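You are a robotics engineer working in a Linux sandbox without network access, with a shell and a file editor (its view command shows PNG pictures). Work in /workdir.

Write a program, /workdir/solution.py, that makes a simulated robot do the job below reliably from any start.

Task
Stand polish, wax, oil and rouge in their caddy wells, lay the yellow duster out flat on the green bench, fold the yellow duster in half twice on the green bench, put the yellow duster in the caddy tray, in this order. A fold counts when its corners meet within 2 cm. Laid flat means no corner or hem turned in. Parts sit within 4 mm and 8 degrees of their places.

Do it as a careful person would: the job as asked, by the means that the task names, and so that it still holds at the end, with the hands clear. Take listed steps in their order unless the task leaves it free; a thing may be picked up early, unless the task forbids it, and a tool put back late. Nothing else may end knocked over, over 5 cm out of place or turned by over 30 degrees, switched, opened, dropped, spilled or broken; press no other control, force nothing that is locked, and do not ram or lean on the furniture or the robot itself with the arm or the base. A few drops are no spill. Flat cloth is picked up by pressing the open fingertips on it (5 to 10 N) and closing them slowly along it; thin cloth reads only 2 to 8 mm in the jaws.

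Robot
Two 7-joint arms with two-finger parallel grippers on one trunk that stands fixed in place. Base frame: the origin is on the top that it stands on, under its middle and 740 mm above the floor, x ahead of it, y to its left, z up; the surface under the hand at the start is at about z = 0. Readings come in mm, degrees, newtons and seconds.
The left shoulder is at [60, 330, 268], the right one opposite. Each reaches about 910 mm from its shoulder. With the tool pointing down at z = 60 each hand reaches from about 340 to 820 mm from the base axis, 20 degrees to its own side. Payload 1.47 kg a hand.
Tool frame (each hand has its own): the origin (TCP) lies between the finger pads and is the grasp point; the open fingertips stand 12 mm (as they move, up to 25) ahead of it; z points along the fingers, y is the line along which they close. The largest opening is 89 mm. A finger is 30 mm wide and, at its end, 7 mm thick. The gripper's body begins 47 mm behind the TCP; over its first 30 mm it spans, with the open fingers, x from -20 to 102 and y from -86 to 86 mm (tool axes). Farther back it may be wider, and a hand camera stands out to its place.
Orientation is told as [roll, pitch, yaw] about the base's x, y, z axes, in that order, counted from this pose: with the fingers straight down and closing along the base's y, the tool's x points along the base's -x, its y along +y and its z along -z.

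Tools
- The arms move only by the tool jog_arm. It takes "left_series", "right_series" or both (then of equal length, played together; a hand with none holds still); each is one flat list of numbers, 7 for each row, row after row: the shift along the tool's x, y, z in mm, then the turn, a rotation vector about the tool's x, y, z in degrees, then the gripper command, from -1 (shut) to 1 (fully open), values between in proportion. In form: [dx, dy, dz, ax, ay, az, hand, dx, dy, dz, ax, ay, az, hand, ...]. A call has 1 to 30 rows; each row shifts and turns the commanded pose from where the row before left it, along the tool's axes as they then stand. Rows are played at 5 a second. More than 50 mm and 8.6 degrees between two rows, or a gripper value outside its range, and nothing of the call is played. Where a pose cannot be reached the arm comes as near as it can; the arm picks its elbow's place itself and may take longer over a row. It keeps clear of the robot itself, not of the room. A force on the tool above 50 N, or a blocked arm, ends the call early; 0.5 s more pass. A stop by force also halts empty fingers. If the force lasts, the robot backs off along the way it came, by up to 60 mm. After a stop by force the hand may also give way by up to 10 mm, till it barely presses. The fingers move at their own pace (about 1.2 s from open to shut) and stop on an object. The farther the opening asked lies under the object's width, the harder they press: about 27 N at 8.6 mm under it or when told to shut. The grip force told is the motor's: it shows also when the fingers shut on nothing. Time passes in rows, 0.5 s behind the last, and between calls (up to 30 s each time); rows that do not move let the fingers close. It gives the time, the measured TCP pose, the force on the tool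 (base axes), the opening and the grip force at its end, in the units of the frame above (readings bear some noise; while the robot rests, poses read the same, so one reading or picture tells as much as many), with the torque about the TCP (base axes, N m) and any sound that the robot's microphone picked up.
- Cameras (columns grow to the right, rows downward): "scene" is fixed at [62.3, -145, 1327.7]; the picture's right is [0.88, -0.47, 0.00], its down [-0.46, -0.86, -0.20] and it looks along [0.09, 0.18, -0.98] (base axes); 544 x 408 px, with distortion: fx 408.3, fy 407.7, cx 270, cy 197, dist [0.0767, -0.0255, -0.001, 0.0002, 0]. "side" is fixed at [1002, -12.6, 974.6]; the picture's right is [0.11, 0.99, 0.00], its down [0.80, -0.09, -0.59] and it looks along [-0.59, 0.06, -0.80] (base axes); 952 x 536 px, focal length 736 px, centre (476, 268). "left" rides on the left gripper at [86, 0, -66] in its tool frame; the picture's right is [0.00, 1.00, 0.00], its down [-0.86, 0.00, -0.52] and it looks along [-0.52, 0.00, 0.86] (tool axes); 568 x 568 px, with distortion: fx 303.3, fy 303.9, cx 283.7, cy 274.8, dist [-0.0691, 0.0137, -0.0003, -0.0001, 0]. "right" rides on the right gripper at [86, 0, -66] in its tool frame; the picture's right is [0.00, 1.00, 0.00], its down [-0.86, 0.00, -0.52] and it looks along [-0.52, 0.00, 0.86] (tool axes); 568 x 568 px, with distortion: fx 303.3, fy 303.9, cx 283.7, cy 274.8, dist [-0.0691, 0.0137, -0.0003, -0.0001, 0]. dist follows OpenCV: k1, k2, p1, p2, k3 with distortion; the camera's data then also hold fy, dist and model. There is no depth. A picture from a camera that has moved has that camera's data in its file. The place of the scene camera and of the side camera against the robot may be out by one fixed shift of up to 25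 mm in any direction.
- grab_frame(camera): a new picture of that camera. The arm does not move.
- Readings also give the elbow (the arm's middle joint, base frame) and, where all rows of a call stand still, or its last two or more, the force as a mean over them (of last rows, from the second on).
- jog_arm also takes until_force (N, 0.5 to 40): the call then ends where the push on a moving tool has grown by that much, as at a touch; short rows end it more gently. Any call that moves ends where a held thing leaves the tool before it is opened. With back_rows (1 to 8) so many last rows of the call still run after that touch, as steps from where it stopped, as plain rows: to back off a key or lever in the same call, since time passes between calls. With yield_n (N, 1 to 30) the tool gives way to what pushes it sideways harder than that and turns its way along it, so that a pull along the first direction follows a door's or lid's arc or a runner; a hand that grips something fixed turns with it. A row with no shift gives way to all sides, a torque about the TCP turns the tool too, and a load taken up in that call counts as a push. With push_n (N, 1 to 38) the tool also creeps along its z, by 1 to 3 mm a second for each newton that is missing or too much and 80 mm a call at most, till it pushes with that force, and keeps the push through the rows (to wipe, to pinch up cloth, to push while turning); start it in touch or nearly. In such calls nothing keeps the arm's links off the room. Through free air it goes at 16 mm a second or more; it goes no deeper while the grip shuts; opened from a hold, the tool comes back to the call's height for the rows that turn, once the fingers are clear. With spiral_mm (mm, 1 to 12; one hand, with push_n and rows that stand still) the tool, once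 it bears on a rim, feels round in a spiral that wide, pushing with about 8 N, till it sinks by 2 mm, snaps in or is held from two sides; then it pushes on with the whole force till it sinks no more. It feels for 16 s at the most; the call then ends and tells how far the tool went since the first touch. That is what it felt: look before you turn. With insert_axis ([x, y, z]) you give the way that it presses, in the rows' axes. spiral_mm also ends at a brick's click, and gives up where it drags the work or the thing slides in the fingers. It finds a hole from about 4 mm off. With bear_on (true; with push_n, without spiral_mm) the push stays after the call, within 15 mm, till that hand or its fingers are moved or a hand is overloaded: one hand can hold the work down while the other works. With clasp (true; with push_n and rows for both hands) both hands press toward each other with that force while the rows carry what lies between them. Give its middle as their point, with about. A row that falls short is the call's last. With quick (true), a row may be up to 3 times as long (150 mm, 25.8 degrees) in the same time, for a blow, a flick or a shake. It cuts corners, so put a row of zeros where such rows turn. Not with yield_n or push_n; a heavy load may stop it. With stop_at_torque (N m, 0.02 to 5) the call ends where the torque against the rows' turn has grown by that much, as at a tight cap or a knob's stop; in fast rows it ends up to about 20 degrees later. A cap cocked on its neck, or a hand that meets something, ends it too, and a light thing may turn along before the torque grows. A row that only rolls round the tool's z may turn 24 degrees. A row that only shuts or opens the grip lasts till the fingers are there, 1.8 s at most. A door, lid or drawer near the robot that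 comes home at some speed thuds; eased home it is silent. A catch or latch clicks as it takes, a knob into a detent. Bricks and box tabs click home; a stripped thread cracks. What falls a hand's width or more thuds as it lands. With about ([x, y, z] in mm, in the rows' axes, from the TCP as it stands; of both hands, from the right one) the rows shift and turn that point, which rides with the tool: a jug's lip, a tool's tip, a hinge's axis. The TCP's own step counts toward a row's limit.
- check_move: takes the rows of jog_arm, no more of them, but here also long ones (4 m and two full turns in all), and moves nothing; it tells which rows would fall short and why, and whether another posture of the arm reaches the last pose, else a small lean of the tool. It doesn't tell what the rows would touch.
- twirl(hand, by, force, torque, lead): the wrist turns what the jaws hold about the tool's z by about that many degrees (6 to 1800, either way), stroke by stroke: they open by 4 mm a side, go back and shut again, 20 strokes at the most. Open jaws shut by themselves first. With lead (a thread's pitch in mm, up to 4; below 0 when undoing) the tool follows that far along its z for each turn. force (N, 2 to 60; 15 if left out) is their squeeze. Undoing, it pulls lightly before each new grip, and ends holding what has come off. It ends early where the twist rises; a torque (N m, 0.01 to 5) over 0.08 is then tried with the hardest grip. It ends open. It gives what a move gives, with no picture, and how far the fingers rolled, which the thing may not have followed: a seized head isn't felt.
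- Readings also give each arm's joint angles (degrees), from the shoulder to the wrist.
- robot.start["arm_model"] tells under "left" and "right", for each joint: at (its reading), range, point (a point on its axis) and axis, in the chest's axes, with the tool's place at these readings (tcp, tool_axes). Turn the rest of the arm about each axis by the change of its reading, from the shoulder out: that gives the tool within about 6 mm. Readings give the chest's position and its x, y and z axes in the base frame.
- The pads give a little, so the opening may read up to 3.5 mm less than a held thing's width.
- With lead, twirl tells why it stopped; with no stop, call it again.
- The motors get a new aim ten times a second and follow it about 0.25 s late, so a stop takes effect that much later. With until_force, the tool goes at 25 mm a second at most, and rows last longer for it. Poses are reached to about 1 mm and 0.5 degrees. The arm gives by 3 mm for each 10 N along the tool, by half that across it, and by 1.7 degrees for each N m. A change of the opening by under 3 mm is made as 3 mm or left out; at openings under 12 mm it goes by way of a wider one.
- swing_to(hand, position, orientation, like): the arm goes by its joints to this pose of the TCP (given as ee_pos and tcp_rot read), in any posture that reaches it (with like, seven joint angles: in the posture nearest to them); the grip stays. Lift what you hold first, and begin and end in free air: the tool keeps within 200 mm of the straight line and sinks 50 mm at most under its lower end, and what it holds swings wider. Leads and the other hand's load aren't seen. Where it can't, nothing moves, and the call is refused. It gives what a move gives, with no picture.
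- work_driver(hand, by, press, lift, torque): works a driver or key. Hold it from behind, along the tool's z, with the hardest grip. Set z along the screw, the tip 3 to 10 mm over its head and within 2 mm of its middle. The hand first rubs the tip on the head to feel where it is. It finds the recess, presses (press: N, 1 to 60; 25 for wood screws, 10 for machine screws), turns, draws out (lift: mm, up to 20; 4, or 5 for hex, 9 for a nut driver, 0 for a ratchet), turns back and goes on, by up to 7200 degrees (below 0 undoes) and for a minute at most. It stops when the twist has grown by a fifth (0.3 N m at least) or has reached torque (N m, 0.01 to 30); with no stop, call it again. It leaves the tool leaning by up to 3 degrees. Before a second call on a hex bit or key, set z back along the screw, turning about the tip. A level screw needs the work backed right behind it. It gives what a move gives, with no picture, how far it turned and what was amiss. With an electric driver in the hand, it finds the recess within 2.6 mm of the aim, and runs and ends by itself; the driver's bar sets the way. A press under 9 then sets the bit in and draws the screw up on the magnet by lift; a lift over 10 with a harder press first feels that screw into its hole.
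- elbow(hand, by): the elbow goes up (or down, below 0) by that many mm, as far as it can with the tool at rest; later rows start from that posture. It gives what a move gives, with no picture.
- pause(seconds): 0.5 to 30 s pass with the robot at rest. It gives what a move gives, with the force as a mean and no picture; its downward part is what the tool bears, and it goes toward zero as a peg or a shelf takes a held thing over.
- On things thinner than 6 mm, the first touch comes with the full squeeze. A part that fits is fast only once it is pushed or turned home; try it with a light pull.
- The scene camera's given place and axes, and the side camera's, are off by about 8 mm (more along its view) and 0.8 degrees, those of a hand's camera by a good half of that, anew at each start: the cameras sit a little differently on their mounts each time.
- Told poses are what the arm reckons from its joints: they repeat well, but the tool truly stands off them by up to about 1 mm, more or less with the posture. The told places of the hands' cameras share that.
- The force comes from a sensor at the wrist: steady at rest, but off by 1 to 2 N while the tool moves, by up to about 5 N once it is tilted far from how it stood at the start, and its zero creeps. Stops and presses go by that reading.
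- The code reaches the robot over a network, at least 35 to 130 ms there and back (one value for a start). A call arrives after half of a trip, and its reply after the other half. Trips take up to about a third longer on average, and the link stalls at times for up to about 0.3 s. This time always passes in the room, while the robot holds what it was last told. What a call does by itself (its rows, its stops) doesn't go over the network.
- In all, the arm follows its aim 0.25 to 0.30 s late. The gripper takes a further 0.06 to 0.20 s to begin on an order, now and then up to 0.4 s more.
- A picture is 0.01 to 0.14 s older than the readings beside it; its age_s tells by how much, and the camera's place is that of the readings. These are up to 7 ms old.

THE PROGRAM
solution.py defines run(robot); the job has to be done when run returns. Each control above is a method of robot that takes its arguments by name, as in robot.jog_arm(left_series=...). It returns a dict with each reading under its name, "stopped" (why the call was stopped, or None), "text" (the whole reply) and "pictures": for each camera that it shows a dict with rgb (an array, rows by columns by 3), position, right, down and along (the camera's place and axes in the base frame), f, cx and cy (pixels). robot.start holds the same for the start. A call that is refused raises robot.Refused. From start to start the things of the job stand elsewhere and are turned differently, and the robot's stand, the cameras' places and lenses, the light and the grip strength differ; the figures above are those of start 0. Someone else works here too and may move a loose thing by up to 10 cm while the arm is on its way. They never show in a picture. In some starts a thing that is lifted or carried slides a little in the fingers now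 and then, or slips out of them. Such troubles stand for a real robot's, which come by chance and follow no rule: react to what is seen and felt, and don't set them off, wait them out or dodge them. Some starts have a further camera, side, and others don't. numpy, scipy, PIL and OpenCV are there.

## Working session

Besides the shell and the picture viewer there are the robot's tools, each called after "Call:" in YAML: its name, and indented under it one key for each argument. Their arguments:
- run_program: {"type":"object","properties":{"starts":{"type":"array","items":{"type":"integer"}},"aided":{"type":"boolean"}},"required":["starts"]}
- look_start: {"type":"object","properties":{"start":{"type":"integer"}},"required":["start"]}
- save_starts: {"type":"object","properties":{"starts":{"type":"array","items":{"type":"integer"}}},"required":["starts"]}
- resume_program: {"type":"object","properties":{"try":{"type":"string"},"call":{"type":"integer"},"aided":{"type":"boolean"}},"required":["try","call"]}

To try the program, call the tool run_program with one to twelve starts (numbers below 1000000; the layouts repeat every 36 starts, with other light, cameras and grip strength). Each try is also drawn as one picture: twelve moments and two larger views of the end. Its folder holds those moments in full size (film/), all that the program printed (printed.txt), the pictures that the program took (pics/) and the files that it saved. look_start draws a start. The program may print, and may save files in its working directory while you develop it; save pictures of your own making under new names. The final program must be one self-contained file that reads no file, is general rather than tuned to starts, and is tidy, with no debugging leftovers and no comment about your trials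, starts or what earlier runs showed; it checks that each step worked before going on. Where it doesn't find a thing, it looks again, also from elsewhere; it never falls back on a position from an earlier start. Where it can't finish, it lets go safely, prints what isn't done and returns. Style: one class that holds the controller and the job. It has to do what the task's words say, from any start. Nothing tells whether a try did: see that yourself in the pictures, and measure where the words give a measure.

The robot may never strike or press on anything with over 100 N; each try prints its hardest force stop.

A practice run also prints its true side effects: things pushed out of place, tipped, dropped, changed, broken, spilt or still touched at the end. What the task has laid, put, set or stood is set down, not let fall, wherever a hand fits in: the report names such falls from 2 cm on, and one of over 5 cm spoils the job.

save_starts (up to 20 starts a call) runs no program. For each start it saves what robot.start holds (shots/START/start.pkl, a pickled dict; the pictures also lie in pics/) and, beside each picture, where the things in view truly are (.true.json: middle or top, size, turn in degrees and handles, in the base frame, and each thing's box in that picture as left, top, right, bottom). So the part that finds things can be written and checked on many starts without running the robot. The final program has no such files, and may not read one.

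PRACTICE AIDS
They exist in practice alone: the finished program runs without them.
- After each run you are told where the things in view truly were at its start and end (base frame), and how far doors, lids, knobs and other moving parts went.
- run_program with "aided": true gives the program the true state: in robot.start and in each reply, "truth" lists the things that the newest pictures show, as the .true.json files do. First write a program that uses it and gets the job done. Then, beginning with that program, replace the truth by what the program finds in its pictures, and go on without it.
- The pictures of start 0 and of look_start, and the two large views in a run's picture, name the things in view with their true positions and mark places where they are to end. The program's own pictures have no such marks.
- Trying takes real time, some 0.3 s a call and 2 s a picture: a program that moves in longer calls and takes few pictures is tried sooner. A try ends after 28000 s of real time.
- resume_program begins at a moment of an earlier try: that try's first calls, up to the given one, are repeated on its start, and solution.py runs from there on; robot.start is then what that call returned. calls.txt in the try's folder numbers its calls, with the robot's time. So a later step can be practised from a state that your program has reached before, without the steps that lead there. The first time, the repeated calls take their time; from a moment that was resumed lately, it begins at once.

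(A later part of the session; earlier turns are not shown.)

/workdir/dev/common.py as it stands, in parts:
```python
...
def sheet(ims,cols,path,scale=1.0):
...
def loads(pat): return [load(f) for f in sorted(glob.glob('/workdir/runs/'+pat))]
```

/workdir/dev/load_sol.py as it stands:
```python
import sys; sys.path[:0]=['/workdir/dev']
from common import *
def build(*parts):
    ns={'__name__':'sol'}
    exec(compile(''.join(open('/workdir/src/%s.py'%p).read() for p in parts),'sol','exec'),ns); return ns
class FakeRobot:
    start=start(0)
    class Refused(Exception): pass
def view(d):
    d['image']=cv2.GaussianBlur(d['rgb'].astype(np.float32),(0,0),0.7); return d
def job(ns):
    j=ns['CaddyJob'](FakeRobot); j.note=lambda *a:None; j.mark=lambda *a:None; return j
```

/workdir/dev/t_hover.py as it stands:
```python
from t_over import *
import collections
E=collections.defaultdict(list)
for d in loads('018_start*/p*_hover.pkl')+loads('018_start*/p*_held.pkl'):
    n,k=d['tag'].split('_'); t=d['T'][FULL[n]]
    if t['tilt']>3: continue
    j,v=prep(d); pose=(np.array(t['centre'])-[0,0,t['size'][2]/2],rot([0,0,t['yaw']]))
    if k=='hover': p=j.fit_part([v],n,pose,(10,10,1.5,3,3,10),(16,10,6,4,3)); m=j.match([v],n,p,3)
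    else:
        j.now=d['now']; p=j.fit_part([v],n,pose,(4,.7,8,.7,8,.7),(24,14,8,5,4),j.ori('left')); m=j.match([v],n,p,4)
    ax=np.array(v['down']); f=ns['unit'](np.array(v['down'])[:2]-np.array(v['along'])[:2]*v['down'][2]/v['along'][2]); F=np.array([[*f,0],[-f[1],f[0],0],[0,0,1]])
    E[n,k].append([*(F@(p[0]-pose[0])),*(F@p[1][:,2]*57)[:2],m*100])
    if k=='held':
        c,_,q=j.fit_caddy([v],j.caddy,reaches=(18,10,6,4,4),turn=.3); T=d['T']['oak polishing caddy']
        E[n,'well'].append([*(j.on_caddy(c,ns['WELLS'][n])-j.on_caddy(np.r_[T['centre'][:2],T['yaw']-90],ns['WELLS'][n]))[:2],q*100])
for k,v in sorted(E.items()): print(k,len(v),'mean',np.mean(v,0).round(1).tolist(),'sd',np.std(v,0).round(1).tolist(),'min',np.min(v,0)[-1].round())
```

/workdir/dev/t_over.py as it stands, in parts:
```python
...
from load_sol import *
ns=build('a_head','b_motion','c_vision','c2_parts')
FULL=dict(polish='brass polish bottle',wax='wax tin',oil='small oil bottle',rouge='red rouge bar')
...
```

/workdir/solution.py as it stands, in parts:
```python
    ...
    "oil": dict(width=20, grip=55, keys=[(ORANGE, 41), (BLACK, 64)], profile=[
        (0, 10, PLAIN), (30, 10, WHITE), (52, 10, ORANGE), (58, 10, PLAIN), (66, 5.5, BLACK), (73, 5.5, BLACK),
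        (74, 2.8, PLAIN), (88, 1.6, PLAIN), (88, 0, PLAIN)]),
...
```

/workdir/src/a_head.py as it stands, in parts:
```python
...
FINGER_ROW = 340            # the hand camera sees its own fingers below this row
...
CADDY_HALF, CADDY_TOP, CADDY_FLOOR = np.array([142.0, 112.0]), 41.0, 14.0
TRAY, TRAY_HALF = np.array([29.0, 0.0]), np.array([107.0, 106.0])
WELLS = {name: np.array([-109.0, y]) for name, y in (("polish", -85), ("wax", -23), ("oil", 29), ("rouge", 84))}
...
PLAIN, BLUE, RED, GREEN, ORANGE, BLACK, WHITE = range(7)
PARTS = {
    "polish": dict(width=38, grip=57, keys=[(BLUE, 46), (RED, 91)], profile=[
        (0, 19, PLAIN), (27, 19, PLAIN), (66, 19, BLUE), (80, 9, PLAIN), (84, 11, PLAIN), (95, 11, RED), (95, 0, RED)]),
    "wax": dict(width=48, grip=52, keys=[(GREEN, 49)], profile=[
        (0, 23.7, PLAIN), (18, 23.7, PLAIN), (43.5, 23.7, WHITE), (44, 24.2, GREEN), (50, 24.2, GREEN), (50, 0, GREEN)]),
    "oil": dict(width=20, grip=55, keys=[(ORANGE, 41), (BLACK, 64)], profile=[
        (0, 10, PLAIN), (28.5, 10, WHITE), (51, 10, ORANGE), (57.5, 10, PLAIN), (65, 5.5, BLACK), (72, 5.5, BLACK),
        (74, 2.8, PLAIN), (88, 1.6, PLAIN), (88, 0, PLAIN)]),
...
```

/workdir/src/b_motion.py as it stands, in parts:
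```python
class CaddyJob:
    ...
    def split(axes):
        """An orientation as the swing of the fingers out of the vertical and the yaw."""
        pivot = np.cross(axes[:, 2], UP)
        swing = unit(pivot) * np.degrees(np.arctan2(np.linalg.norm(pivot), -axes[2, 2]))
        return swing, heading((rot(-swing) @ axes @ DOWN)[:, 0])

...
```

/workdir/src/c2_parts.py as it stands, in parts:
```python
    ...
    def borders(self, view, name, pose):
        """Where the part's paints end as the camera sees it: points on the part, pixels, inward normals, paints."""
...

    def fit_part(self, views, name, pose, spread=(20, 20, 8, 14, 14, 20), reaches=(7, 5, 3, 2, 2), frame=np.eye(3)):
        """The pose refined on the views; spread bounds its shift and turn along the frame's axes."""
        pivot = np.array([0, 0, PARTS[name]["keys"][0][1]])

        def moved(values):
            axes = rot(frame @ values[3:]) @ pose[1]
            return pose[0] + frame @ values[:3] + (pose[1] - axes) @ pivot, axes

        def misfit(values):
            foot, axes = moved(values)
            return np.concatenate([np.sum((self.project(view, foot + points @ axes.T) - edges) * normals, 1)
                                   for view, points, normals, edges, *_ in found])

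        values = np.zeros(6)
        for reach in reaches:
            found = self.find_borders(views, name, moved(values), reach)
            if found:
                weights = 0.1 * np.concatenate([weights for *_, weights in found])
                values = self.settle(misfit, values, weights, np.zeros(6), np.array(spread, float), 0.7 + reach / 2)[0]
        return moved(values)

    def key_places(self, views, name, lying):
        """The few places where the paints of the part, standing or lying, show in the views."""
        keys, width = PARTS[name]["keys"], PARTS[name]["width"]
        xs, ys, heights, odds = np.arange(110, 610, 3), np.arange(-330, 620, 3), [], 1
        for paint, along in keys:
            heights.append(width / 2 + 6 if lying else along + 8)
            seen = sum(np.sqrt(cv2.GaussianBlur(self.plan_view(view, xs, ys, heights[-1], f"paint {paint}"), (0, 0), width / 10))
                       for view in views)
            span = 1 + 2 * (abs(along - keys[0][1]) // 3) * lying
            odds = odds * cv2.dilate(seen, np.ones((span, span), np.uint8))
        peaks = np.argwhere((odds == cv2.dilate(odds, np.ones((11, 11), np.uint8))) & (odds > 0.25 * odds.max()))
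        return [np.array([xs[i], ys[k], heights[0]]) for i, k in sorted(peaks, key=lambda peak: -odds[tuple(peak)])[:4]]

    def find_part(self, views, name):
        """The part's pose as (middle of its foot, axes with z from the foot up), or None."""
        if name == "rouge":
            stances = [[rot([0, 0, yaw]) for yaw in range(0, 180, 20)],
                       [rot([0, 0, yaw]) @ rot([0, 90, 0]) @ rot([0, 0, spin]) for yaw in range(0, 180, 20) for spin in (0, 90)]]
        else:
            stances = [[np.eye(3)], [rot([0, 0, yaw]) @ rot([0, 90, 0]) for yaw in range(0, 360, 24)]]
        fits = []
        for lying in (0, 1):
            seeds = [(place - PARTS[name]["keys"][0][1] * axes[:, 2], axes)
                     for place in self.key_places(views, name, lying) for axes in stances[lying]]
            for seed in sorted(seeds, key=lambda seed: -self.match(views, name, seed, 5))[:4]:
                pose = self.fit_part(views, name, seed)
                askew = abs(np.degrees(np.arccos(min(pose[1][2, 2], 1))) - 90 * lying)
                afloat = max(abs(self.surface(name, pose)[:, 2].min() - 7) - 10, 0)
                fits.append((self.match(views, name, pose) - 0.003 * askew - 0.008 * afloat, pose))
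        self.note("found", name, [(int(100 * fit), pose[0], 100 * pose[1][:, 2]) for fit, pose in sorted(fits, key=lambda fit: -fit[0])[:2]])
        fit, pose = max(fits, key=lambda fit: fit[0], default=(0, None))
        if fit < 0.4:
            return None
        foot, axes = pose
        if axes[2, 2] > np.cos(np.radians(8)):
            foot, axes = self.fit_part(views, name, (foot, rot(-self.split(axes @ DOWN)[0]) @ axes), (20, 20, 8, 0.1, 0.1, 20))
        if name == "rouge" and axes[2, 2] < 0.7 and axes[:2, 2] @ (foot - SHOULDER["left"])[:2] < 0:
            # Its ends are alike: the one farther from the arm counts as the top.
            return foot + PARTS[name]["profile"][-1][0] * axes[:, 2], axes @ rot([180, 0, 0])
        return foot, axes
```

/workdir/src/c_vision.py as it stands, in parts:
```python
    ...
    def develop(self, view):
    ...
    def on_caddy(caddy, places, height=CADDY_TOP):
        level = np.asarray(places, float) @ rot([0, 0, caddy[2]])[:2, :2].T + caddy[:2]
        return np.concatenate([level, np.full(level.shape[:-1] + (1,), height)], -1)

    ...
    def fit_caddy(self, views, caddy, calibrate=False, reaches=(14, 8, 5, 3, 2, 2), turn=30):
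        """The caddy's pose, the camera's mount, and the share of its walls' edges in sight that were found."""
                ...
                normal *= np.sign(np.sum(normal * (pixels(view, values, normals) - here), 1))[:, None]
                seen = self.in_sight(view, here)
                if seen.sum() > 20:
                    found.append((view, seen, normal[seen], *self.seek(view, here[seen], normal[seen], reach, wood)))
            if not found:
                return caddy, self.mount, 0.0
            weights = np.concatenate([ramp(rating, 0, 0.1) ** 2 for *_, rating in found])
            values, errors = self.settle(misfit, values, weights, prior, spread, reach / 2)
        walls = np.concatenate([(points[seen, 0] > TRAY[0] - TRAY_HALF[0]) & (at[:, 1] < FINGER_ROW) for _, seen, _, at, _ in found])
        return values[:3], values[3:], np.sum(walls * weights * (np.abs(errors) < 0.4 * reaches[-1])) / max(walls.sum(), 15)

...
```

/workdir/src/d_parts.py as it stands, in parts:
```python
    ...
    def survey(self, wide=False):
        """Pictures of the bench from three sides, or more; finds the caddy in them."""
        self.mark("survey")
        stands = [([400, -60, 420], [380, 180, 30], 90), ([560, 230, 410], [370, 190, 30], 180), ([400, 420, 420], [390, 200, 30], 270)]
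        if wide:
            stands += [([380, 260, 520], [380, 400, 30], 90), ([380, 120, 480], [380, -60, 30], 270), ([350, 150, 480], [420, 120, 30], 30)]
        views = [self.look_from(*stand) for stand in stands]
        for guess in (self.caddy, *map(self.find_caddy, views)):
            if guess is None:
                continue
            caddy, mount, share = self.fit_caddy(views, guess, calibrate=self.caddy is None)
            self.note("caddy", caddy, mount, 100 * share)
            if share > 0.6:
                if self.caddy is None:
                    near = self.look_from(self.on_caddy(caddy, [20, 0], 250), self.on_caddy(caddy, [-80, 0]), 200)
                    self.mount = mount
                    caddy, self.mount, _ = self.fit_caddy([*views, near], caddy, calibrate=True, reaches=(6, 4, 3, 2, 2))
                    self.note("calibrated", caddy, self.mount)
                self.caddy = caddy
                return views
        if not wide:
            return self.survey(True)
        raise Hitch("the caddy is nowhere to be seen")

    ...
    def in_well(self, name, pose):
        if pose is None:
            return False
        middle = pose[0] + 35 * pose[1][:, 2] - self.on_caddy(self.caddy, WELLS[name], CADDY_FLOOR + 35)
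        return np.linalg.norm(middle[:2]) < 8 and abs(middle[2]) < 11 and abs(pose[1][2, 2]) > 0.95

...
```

```bash
cd /workdir; python3 - <<'E'
s=open('src/a_head.py').read()
s=s.replace("(0, 10, PLAIN), (28.5, 10, WHITE), (51, 10, ORANGE), (57.5, 10, PLAIN), (65, 5.5, BLACK), (72, 5.5, BLACK)","(0, 10, PLAIN), (30, 10, WHITE), (52, 10, ORANGE), (58, 10, PLAIN), (66, 5.5, BLACK), (73, 5.5, BLACK)")
open('src/a_head.py','w').write(s)
s=open('src/c_vision.py').read()
s=s.replace('''        walls = np.concatenate([(points[seen, 0] > TRAY[0] - TRAY_HALF[0]) & (at[:, 1] < FINGER_ROW) for _, seen, _, at, _ in found])''',
'''        rims = np.all(np.abs(points - [WELLS["oil"][0], 0]) < [27, CADDY_HALF[1] - 2], 1)
        walls = np.concatenate([~rims[seen] & (at[:, 1] < FINGER_ROW) for _, seen, _, at, _ in found])''')
open('src/c_vision.py','w').write(s)
E
cd dev; python3 t_hover.py | grep -E "well|oil"; cat > t_surv.py <<'E'
from t_over import *
import collections
E=collections.defaultdict(list); Q=[]
for r in sorted(glob.glob('/workdir/runs/%s_start*'%sys.argv[1])):
    ds=loads(r.split('/')[-1]+'/p*_survey.pkl'); gs=[]
    for d in ds:
        if abs(d['position'][1]+60)<10 and abs(d['position'][0]-400)<10: gs.append([])
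        gs[-1].append(d)
    j=job(ns); last=[]; j.note=lambda *a:last.append(a); j.develop(dict(ds[0],opening=88)); j.mount=ds[-1]['mount']
    for g in gs:
        vs=[j.develop(dict(d,opening=88)) for d in g[:3]]; T={}
        for d in g: T.update(d['T'])
        c=T['oak polishing caddy']; j.caddy,_,q=j.fit_caddy(vs,np.r_[c['centre'][:2],c['yaw']-90]); Q.append(q)
        for n in FULL:
            if FULL[n] not in T: continue
            p=j.find_part(vs,n); t=T[FULL[n]]; f=[x[0] for x in last[-1][2]]
            if p is None: print(g[0]['file'][14:],n,'NONE',f,t['centre'],t['tilt']); continue
            e=p[0]+p[1][:,2]*t['size'][2]/2-t['centre']; ti=np.degrees(np.arccos(min(1,p[1][2,2])))
            w=bool(j.in_well(n,p)); tw=np.linalg.norm(j.on_caddy(j.caddy,ns['WELLS'][n])[:2]-t['centre'][:2])<6
            E[n,w].append([*e,f[0]])
            if np.linalg.norm(e)>5 or abs(ti-min(t['tilt'],180-t['tilt']))>7 or w!=tw: print(g[0]['file'][14:],n,e.round(),round(ti),t['centre'],t['tilt'],f,w,tw)
for k,v in sorted(E.items()): print(k,len(v),'mean',np.mean(v,0).round(1).tolist(),'sd',np.std(v,0).round(1).tolist(),'min',np.min(v,0)[-1].round())
print(np.sort(Q)[:8].round(2))
E
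python3 t_surv.py 018
```

```text
('oil', 'held') 11 mean [1.3, 0.1, -1.3, 0.8, 0.1, 85.3] sd [0.5, 0.7, 0.4, 0.4, 0.3, 2.3] min 81.0
('oil', 'hover') 11 mean [0.7, -0.0, -0.1, -0.6, -0.0, 81.8] sd [0.9, 1.0, 0.1, 0.1, 0.2, 2.6] min 77.0
('oil', 'well') 11 mean [0.2, -0.5, 96.5] sd [0.7, 0.6, 2.9] min 91.0
('polish', 'well') 12 mean [0.3, -0.3, 83.6] sd [0.6, 0.3, 9.6] min 53.0
('rouge', 'well') 14 mean [0.2, -0.7, 80.3] sd [0.8, 0.7, 2.2] min 75.0
('wax', 'well') 8 mean [-0.0, -0.2, 77.9] sd [0.4, 0.5, 4.7] min 71.0Traceback (most recent call last):
  File "/workdir/dev/t_surv.py", line 19, in <module>
    w=bool(j.in_well(n,p)); tw=np.linalg.norm(j.on_caddy(j.caddy,ns['WELLS'][n])[:2]-t['centre'][:2])<6
           ^^^^^^^^^
AttributeError: 'CaddyJob' object has no attribute 'in_well'
```

```bash
cd /workdir/dev; sed -i "s/build('a_head','b_motion','c_vision','c2_parts')/build('a_head','b_motion','c_vision','c2_parts','d_parts')/" t_over.py; python3 t_surv.py 018
```

```text
018_start19/p083_left_survey.pkl wax NONE [28, 20] [288.0, 328.0, 68.0] 3
018_start19/p089_left_survey.pkl wax NONE [24, 19] [288.0, 328.0, 68.0] 3
018_start29/p082_left_survey.pkl oil [4. 3. 2.] 0 [290.0, 384.0, 58.0] 0 [64, 34] True True
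018_start30/p129_left_survey.pkl rouge [6. 0. 1.] 0 [286.0, 436.0, 49.0] 0 [77, 52] True True
018_start34/p002_left_survey.pkl rouge [-1.  8. -0.] 89 [540.0, 60.0, 18.0] 90 [44, 43] False False
018_start7/p004_left_survey.pkl rouge [-4. 20.  1.] 90 [557.0, 70.0, 12.0] 90 [42, 41] False False
018_start7/p011_left_survey.pkl rouge [-8. 17. 24.] 0 [557.0, 70.0, 12.0] 90 [42, 41] False False
018_start7/p039_left_survey.pkl rouge [-7. 16.  9.] 89 [557.0, 70.0, 12.0] 90 [42, 41] False False
018_start7/p055_left_survey.pkl rouge [-8. 16. 24.] 0 [557.0, 70.0, 12.0] 90 [43, 41] False False
018_start7/p075_left_survey.pkl rouge [-8. 16. 23.] 0 [557.0, 70.0, 12.0] 90 [42, 42] False False
018_start7/p095_left_survey.pkl rouge [-6. 15. 26.] 8 [557.0, 70.0, 12.0] 90 [51, 42] False False
018_start7/p114_left_survey.pkl rouge [-8. 18. 12.] 89 [557.0, 70.0, 12.0] 90 [44, 41] False False
018_start7/p134_left_survey.pkl rouge [-8. 16. 23.] 0 [557.0, 70.0, 12.0] 90 [43, 41] False False
('oil', False) 55 mean [0.3, -0.5, -0.1, 65.1] sd [0.8, 1.4, 0.4, 3.5] min 57.0
('oil', True) 34 mean [1.7, 0.5, 1.0, 65.1] sd [1.2, 0.9, 0.5, 3.2] min 58.0
('polish', False) 29 mean [0.3, 0.6, 0.0, 83.2] sd [1.1, 1.2, 0.5, 6.8] min 60.0
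('polish', True) 60 mean [0.4, 0.7, -0.2, 81.2] sd [0.5, 0.9, 0.4, 1.6] min 76.0
('rouge', False) 78 mean [-0.6, 1.6, 2.4, 90.8] sd [2.5, 5.4, 5.9, 17.3] min 42.0
('rouge', True) 11 mean [1.7, 0.5, 0.6, 78.6] sd [2.1, 0.9, 0.6, 4.9] min 74.0
('wax', False) 42 mean [0.1, -0.1, -0.3, 80.0] sd [0.9, 0.9, 0.4, 4.4] min 69.0
('wax', True) 45 mean [1.0, 0.7, -0.2, 70.2] sd [0.9, 1.0, 0.4, 7.0] min 56.0
[0.56 0.57 0.65 0.74 0.8  0.81 0.82 0.82]
```

```bash
cd /workdir/dev; cat > t_see.py <<'E'
from t_over import *
r,n0,n=sys.argv[1],int(sys.argv[2]),sys.argv[3]
ds=loads(r+'/p*_survey.pkl'); j=job(ns); j.note=print; j.develop(dict(ds[0],opening=88)); j.mount=ds[-1]['mount']
g=[d for d in ds if d['n']>=n0][:3]; j.caddy=ds[-1]['caddy']; vs=[j.develop(dict(d,opening=88)) for d in g]
print(j.key_places(vs,n,0),j.key_places(vs,n,1)); p=j.find_part(vs,n); ims=[]
for v in vs:
    im=cv2.resize(v['rgb'],None,fx=2,fy=2)
    if p:
        for a in j.borders(v,n,p)[1]: cv2.circle(im,tuple(np.rint(a*2+.5).astype(int)),1,(255,255,0),-1)
    ims.append(im[:700])
sheet(ims,3,'/workdir/viz/a.png',.55)
E
python3 t_see.py 018_start7 39 rouge | cut -c1-600
```

```text
[array([545,  87,  43]), array([440, 342,  43])] [array([545.,  87.,  18.]), array([437., 348.,  18.])]
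found rouge [(42, array([558.50604494,  52.5700851 ,  22.0123644 ]), array([-25.50500049,  96.68066736,  -1.53085205])), (41, array([563.8030713 ,  54.83504607,  11.31911363]), array([-28.6682011 ,  95.77704673,   2.21168824]))]
```

View /workdir/viz/a.png

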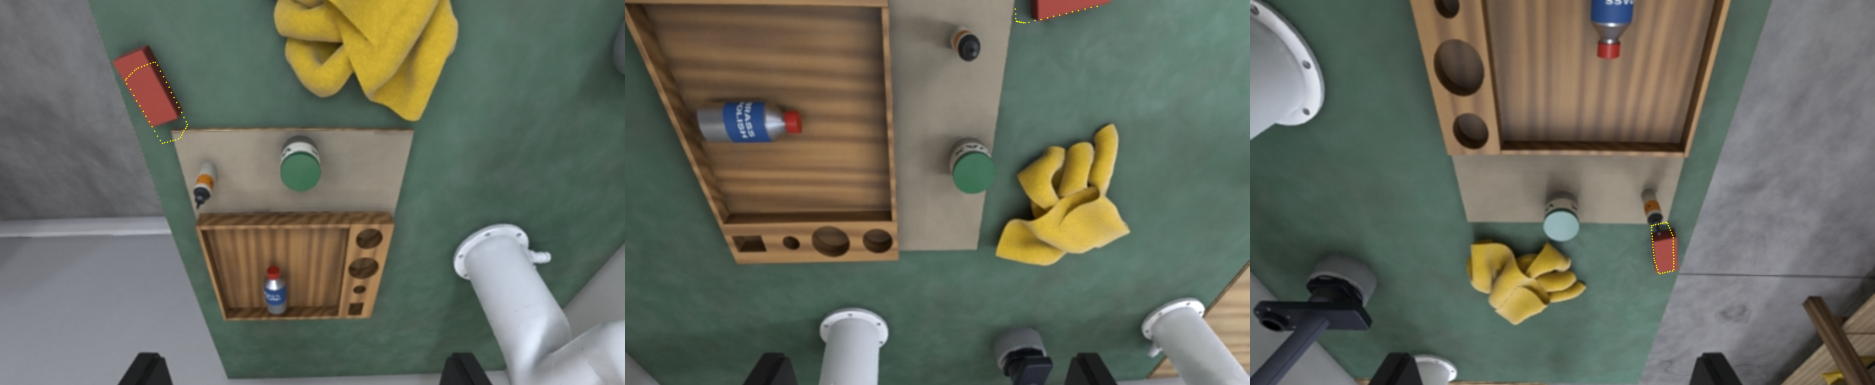

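```bash
cd /workdir; python3 - <<'E'
s=open('src/c2_parts.py').read()
s=s.replace('''(0, 0), width / 10))''','''(0, 0), blur))''')
s=s.replace('''        keys, width = PARTS[name]["keys"], PARTS[name]["width"]
''','''        keys, width = PARTS[name]["keys"], PARTS[name]["width"]
        blur = 6 if name == "rouge" and lying else width / 10
''')
s=s.replace("reaches=(7, 5, 3, 2, 2), frame","reaches=(12, 8, 5, 3, 2), frame").replace("if fit < 0.4:","if fit < 0.45:")
open('src/c2_parts.py','w').write(s)
s=open('src/d_parts.py').read()
s=s.replace("if share > 0.6:","if share > 0.5:")
open('src/d_parts.py','w').write(s)
E
cd dev; python3 t_surv.py 018; grep -E "TRUE|flat\?|pair|stretched|HITCH|draw|haul" ../runs/016_start{2,10}/log.txt -h | cut -c1-210 | head -90
```

```text
018_start19/p083_left_survey.pkl wax [ 0. -1. -0.] 0 [288.0, 328.0, 68.0] 3 [61, 23] False True
018_start19/p089_left_survey.pkl wax [ 0. -1. -1.] 0 [288.0, 328.0, 68.0] 3 [60, 20] False True
018_start30/p129_left_survey.pkl rouge [5. 1. 1.] 0 [286.0, 436.0, 49.0] 0 [77, 51] True True
('oil', False) 55 mean [0.2, -0.5, -0.0, 65.3] sd [0.8, 1.4, 0.4, 3.4] min 57.0
('oil', True) 34 mean [1.7, 0.5, 1.0, 65.1] sd [1.2, 0.9, 0.5, 3.4] min 55.0
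('polish', False) 29 mean [0.3, 0.6, 0.0, 83.3] sd [1.1, 1.2, 0.5, 6.7] min 60.0
('polish', True) 60 mean [0.4, 0.7, -0.2, 81.3] sd [0.5, 0.9, 0.4, 1.7] min 76.0
('rouge', False) 78 mean [0.3, -0.0, 0.6, 96.4] sd [1.0, 1.2, 0.4, 3.4] min 88.0
('rouge', True) 11 mean [1.8, 0.5, 0.7, 78.6] sd [2.1, 0.8, 0.6, 4.9] min 74.0
('wax', False) 44 mean [0.1, -0.1, -0.3, 79.5] sd [0.8, 0.9, 0.4, 5.9] min 60.0
('wax', True) 45 mean [1.0, 0.7, -0.3, 70.1] sd [0.9, 1.0, 0.4, 7.1] min 55.0
[0.56 0.57 0.65 0.74 0.8  0.81 0.82 0.82]
[4 12s 15r] TRUE survey [[392, 4, 1], [470, -76, 1], [328, -20, 64], [330, 35, 1]] 76.0 21.0 max 178.7
[6 15s 20r] TRUE survey [[392, 4, 1], [470, -76, 1], [328, -20, 64], [330, 35, 1]] 76.0 21.0 max 178.7
[8 19s 26r] TRUE survey [[392, 4, 1], [470, -76, 1], [328, -20, 64], [330, 35, 1]] 76.0 21.0 max 178.7
[10 21s 30r] TRUE look [[392, 4, 1], [470, -76, 1], [328, -20, 64], [330, 35, 1]] 76.0 21.0 max 178.7
[11 23s 32r] flat? [[335.9, -165.1], [461.2, -86.6], [417.5, 27.1], [258.6, -3.8]] [178.9, 147.9, 121.9, 161.8] blunt 16.6 wavy 44.0 cover 20.5
[11 23s 32r] flat? [[335.9, -165.1], [461.2, -86.6], [417.5, 27.1], [258.6, -3.8]] [178.9, 147.9, 121.9, 161.8] blunt 16.6 wavy 44.0 cover 20.5
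[11 23s 32r] draw out right [339.1, -127.3]
[22 58s 167r] TRUE look [[349, -238, 9], [519, -79, 26], [403, -24, 1], [396, -151, 1]] 59.0 32.0 max 233.4
[22 58s 167r] flat? [[199.6, -83.3], [344.6, -242.3], [554.6, -50.7], [409.6, 108.3]] [284.3, 215.2, 284.3, 215.2] blunt inf wavy inf cover 32.2
[22 58s 167r] flat? [[199.6, -83.3], [344.6, -242.3], [554.6, -50.7], [409.6, 108.3]] [284.3, 215.2, 284.3, 215.2] blunt inf wavy inf cover 32.2
[22 58s 167r] pair 1.8 {'left': [486.9, -63.1], 'right': [342.3, -205.8]} {'left': 180, 'right': 0}
[29 83s 258r] stretched 268.2 cover 32.2 depth 178.7 over False [2.8, 2.4]
[35 98s 317r] TRUE look [[590, -228, 1], [604, 59, 11], [293, -19, 3], [293, -217, 11]] 32.0 76.0 max 415.8
[35 98s 317r] flat? [[290.5, -221.1], [580.2, -234.7], [605.7, 70.1], [285.7, 45.8]] [266.9, 290.1, 305.8, 320.9] blunt 3.8 wavy 8.5 cover 78.9
[35 98s 317r] flat? [[290.5, -221.1], [580.2, -234.7], [605.7, 70.1], [285.7, 45.8]] [266.9, 290.1, 305.8, 320.9] blunt 3.8 wavy 8.5 cover 78.9
[35 98s 317r] pair 1.6 {'left': [315.9, 29.1], 'right': [318.8, -201.9]} {'left': 180, 'right': 0}
[42 122s 401r] HITCH a hand does not hold the duster
[47 135s 452r] TRUE look [[412, -235, 9], [360, -191, 1], [344, -90, 1], [366, -214, 38]] 66.0 19.0 max 160.4
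[47 135s 452r] flat? [[257.6, -222.1], [408.5, -321.4], [505.3, -174.2], [354.5, -74.9]] [176.2, 180.5, 176.2, 180.5] blunt inf wavy inf cover 19.5
[47 135s 452r] flat? [[257.6, -222.1], [408.5, -321.4], [505.3, -174.2], [354.5, -74.9]] [176.2, 180.5, 176.2, 180.5] blunt inf wavy inf cover 19.5
[47 135s 452r] draw out right [429.8, -229.9]
[53 148s 490r] HITCH a hand does not hold the duster
[56 153s 505r] TRUE look [[423, -254, 2], [370, -210, 1], [360, -95, 6], [374, -236, 34]] 68.0 20.0 max 171.1
[56 153s 505r] flat? [[261.3, -235.7], [407.8, -339.6], [514.1, -189.6], [367.7, -85.7]] [183.9, 179.5, 183.9, 179.5] blunt inf wavy inf cover 19.3
[56 153s 505r] flat? [[261.3, -235.7], [407.8, -339.6], [514.1, -189.6], [367.7, -85.7]] [183.9, 179.5, 183.9, 179.5] blunt inf wavy inf cover 19.3
[56 153s 505r] draw out right [475.7, -206.1]
[67 183s 616r] TRUE look [[398, -110, 5], [429, -232, 14], [391, -116, 1], [329, 81, 1]] 47.0 30.0 max 328.8
[67 183s 616r] flat? [[289.6, -214.3], [454.1, -237.8], [500.9, 89.1], [336.3, 112.6]] [330.2, 166.2, 330.2, 166.2] blunt inf wavy inf cover 30.3
[67 183s 616r] flat? [[289.6, -214.3], [454.1, -237.8], [500.9, 89.1], [336.3, 112.6]] [330.2, 166.2, 330.2, 166.2] blunt inf wavy inf cover 30.3
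[67 183s 616r] pair 1.5 {'left': [366.7, 78.6], 'right': [423.0, -204.0]} {'left': 180, 'right': 0}
[72 195s 657r] HITCH a hand does not hold the duster
[76 203s 676r] TRUE look [[399, -109, 5], [431, -232, 12], [392, -116, 1], [334, 92, 1]] 46.0 30.0 max 338.4
[76 203s 676r] flat? [[288.4, -211.4], [452.0, -237.7], [505.2, 94.1], [341.6, 120.4]] [336.0, 165.7, 336.0, 165.7] blunt inf wavy inf cover 29.8
[76 203s 676r] flat? [[288.4, -211.4], [452.0, -237.7], [505.2, 94.1], [341.6, 120.4]] [336.0, 165.7, 336.0, 165.7] blunt inf wavy inf cover 29.8
[76 203s 676r] pair 0.4 {'left': [374.8, 73.9], 'right': [338.0, -111.1]} {'left': 180, 'right': 0}
[81 220s 747r] HITCH a hand does not hold the duster
[85 229s 770r] TRUE look [[401, -101, 11], [433, -231, 12], [394, -119, 1], [337, 101, 1]] 46.0 32.0 max 345.8
[85 229s 770r] flat? [[236.6, 84.5], [339.1, -260.2], [495.0, -213.8], [392.5, 130.9]] [162.6, 359.6, 162.6, 359.6] blunt inf wavy inf cover 31.9
[85 229s 770r] flat? [[236.6, 84.5], [339.1, -260.2], [495.0, -213.8], [392.5, 130.9]] [162.6, 359.6, 162.6, 359.6] blunt inf wavy inf cover 31.9
[85 229s 770r] pair -0.2 {'left': [372.7, 89.9], 'right': [378.1, -184.2]} {'left': 180, 'right': 0}
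[92 253s 867r] stretched 325.6 cover 31.9 depth 90.1 over False [4.0, 3.2]
[3 8s 11r] TRUE survey [[469, -33, 1], [538, -111, 1], [407, -52, 45], [355, -10, 1]] 63.0 21.0 max 209.0
[5 11s 16r] TRUE survey [[469, -33, 1], [538, -111, 1], [407, -52, 45], [355, -10, 1]] 63.0 21.0 max 209.0
[7 14s 21r] TRUE survey [[469, -33, 1], [538, -111, 1], [407, -52, 45], [355, -10, 1]] 63.0 21.0 max 209.0
[9 17s 25r] TRUE look [[469, -33, 1], [538, -111, 1], [407, -52, 45], [355, -10, 1]] 63.0 21.0 max 209.0
[10 19s 28r] flat? [[357.0, -1.3], [377.0, -198.1], [536.3, -117.1], [492.8, -19.1]] [137.0, 197.9, 178.7, 107.2] blunt 6.9 wavy 32.1 cover 21.6
[10 19s 28r] flat? [[357.0, -1.3], [377.0, -198.1], [536.3, -117.1], [492.8, -19.1]] [137.0, 197.9, 178.7, 107.2] blunt 6.9 wavy 32.1 cover 21.6
[10 19s 28r] pair 0.7 {'left': [380.5, -13.9], 'right': [393.8, -171.7]} {'left': 180, 'right': 0}
[17 36s 112r] stretched 199.6 cover 21.6 depth 147.0 over False [3.2, 3.5]
[23 50s 189r] TRUE look [[350, -51, 1], [448, -185, 3], [641, -157, -141], [561, 22, 1]] 33.0 43.0 max 340.7
[23 50s 189r] flat? [[346.6, 35.4], [362.9, -216.0], [624.2, -199.1], [607.8, 52.4]] [261.8, 252.0, 261.8, 252.0] blunt inf wavy inf cover 42.9
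[23 50s 189r] haul {'left': [446.4, 11.9], 'right': [440.3, -161.0]} [-130.0, -5.4]
[30 64s 222r] TRUE hauled [[223, -57, 1], [319, -195, 1], [621, -94, -3], [451, 40, 1]] 27.0 65.0 max 399.7
[30 64s 222r] flat? [[347.2, -212.0], [637.7, -125.8], [501.2, 57.8], [222.8, -54.6]] [200.6, 302.9, 228.8, 300.2] blunt 8.3 wavy 32.3 cover 66.4
[30 64s 222r] pair 1.5 {'left': [498.7, 23.9], 'right': [247.7, -71.9]} {'left': 180, 'right': 180}
[37 81s 278r] stretched 298.4 cover 66.4 depth 212.6 over False [2.4, 2.4]
[43 95s 330r] TRUE look [[554, -241, 1], [300, -195, 2], [355, 119, 1], [532, 40, 3]] 25.0 80.0 max 411.3
[43 95s 330r] flat? [[298.7, -197.2], [586.2, -248.6], [589.2, 102.1], [359.0, 122.8]] [325.7, 292.0, 350.7, 231.1] blunt 4.3 wavy 12.1 cover 82.7
[43 95s 330r] flat? [[298.7, -197.2], [586.2, -248.6], [589.2, 102.1], [359.0, 122.8]] [325.7, 292.0, 350.7, 231.1] blunt 4.3 wavy 12.1 cover 82.7
[43 95s 330r] pair 0.8 {'left': [557.1, 87.8], 'right': [558.9, -224.3]} {'left': 180, 'right': 0}
[50 115s 399r] stretched 333.7 cover 82.7 depth 258.7 over False [2.4, 11.2]
[56 129s 449r] TRUE look [[583, -266, 9], [276, -145, 3], [382, 154, 10], [531, 57, 2]] 21.0 82.0 max 465.6
[56 129s 449r] flat? [[273.2, -145.6], [586.3, -270.7], [606.7, 72.5], [390.1, 158.8]] [326.1, 337.2, 343.8, 233.2] blunt 4.3 wavy 12.8 cover 85.3
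[56 129s 449r] flat? [[273.2, -145.6], [586.3, -270.7], [606.7, 72.5], [390.1, 158.8]] [326.1, 337.2, 343.8, 233.2] blunt 4.3 wavy 12.8 cover 85.3
[56 129s 449r] pair 2.7 {'left': [300.1, -122.3], 'right': [570.1, -231.5]} {'left': 0, 'right': 0}
[63 146s 506r] stretched 292.5 cover 85.3 depth 307.9 over True [2.4, 2.9]
[69 160s 561r] TRUE look [[593, -226, -76], [610, 78, -94], [364, 105, 1], [390, -197, 1]] 17.0 75.0 max 409.8
[69 160s 561r] flat? [[363.4, -224.0], [603.1, -220.9], [605.2, 87.8], [363.8, 106.0]] [330.0, 239.7, 308.6, 242.0] blunt 16.0 wavy 13.6 cover 73.7
[69 160s 561r] haul {'left': [383.0, 50.0], 'right': [378.0, -183.0]} [-100.0, -13.5]
[76 174s 595r] TRUE hauled [[590, -222, 1], [602, 77, 1], [266, 89, 2], [291, -211, 1]] 17.0 97.0 max 449.1
[76 174s 595r] flat? [[262.6, -234.3], [594.1, -234.9], [602.8, 78.1], [266.3, 90.6]] [324.9, 331.5, 313.2, 336.7] blunt 16.1 wavy 12.4 cover 101.1
[76 174s 595r] pair 1.5 {'left': [293.8, 78.2], 'right': [313.4, -227.5]} {'left': 180, 'right': 0}
[83 190s 642r] stretched 314.1 cover 101.1 depth 308.1 over True [2.9, 2.4]
[89 203s 688r] TRUE look [[380, -265, 6], [363, 69, 2], [607, 82, -99], [629, -235, -99]] 10.0 72.0 max 427.7
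[89 203s 688r] flat? [[378.9, -269.2], [603.9, -254.9], [602.7, 78.6], [364.7, 72.3]] [341.8, 225.5, 333.6, 238.1] blunt 3.8 wavy 4.0 cover 71.8
[89 203s 688r] haul {'left': [390.6, 38.0], 'right': [399.0, -216.0]} [-112.6, 9.0]
[96 218s 716r] TRUE hauled [[269, -256, 2], [253, 76, 2], [592, 94, 1], [595, -235, 14]] 14.0 100.0 max 476.3
[96 218s 716r] flat? [[266.8, -257.2], [599.6, -239.6], [593.8, 95.0], [254.5, 80.7]] [338.1, 333.3, 334.7, 339.6] blunt 4.5 wavy 4.5 cover 105.0
[106 244s 796r] TRUE fold1 [[244, -120, 3], [245, -123, 1], [585, -119, 1], [571, -112, 16]] 16.0 52.0 max 341.0
[119 272s 911r] TRUE fold2 [[324, -120, 8], [319, -117, 1], [323, -105, 1], [344, -110, 1]] 21.0 27.0 max 26.0
[119 272s 911r] STOW {'width': 50.0, 'inset': 10.0, 'draw': 1.0}
[132 302s 1033r] TRUE stowed [[355, 277, 15], [323, 323, 36], [323, 338, 15], [385, 349, 15]] 50.0 25.0 max 78.0
```

```bash
cd /workdir; ls; ls src dev; cat src/build.sh 2>/dev/null || cat build.sh; wc -l src/*.py
```

```text
build.sh
dev
exp
pics
runs
shots
solution.py
src
start0
viz
dev:
a.py
closeups.py
common.py
dry.py
dry2.py
dry3.py
load_sol.py
looks.py
m005.pkl
mounts.pkl
pics.py
pk.py
recs.py
t_cal.py
t_cal2.py
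t_col.py
t_corner.py
t_elbow.py
t_feat.py
t_hover.py
t_items.py
t_over.py
t_paint.py
t_prof.py
t_see.py
t_surv.py
vis.py

src:
a_head.py
b_motion.py
c2_parts.py
c_vision.py
d_parts.py
dev.py
e_cloth.py
x1.py
x2.py
x3.py
x4.py
x5.py
x6.py
#!/bin/bash
cd /workdir; out=""; for p in "$@"; do out="$out src/$p.py"; done; cat $out > solution.py; python3 -c "import ast;ast.parse(open('/workdir/solution.py').read())"
   82 src/a_head.py
  173 src/b_motion.py
  140 src/c2_parts.py
  228 src/c_vision.py
  288 src/d_parts.py
   33 src/dev.py
  289 src/e_cloth.py
   27 src/x1.py
   42 src/x2.py
   89 src/x3.py
   30 src/x4.py
   26 src/x5.py
   11 src/x6.py
 1458 total
```

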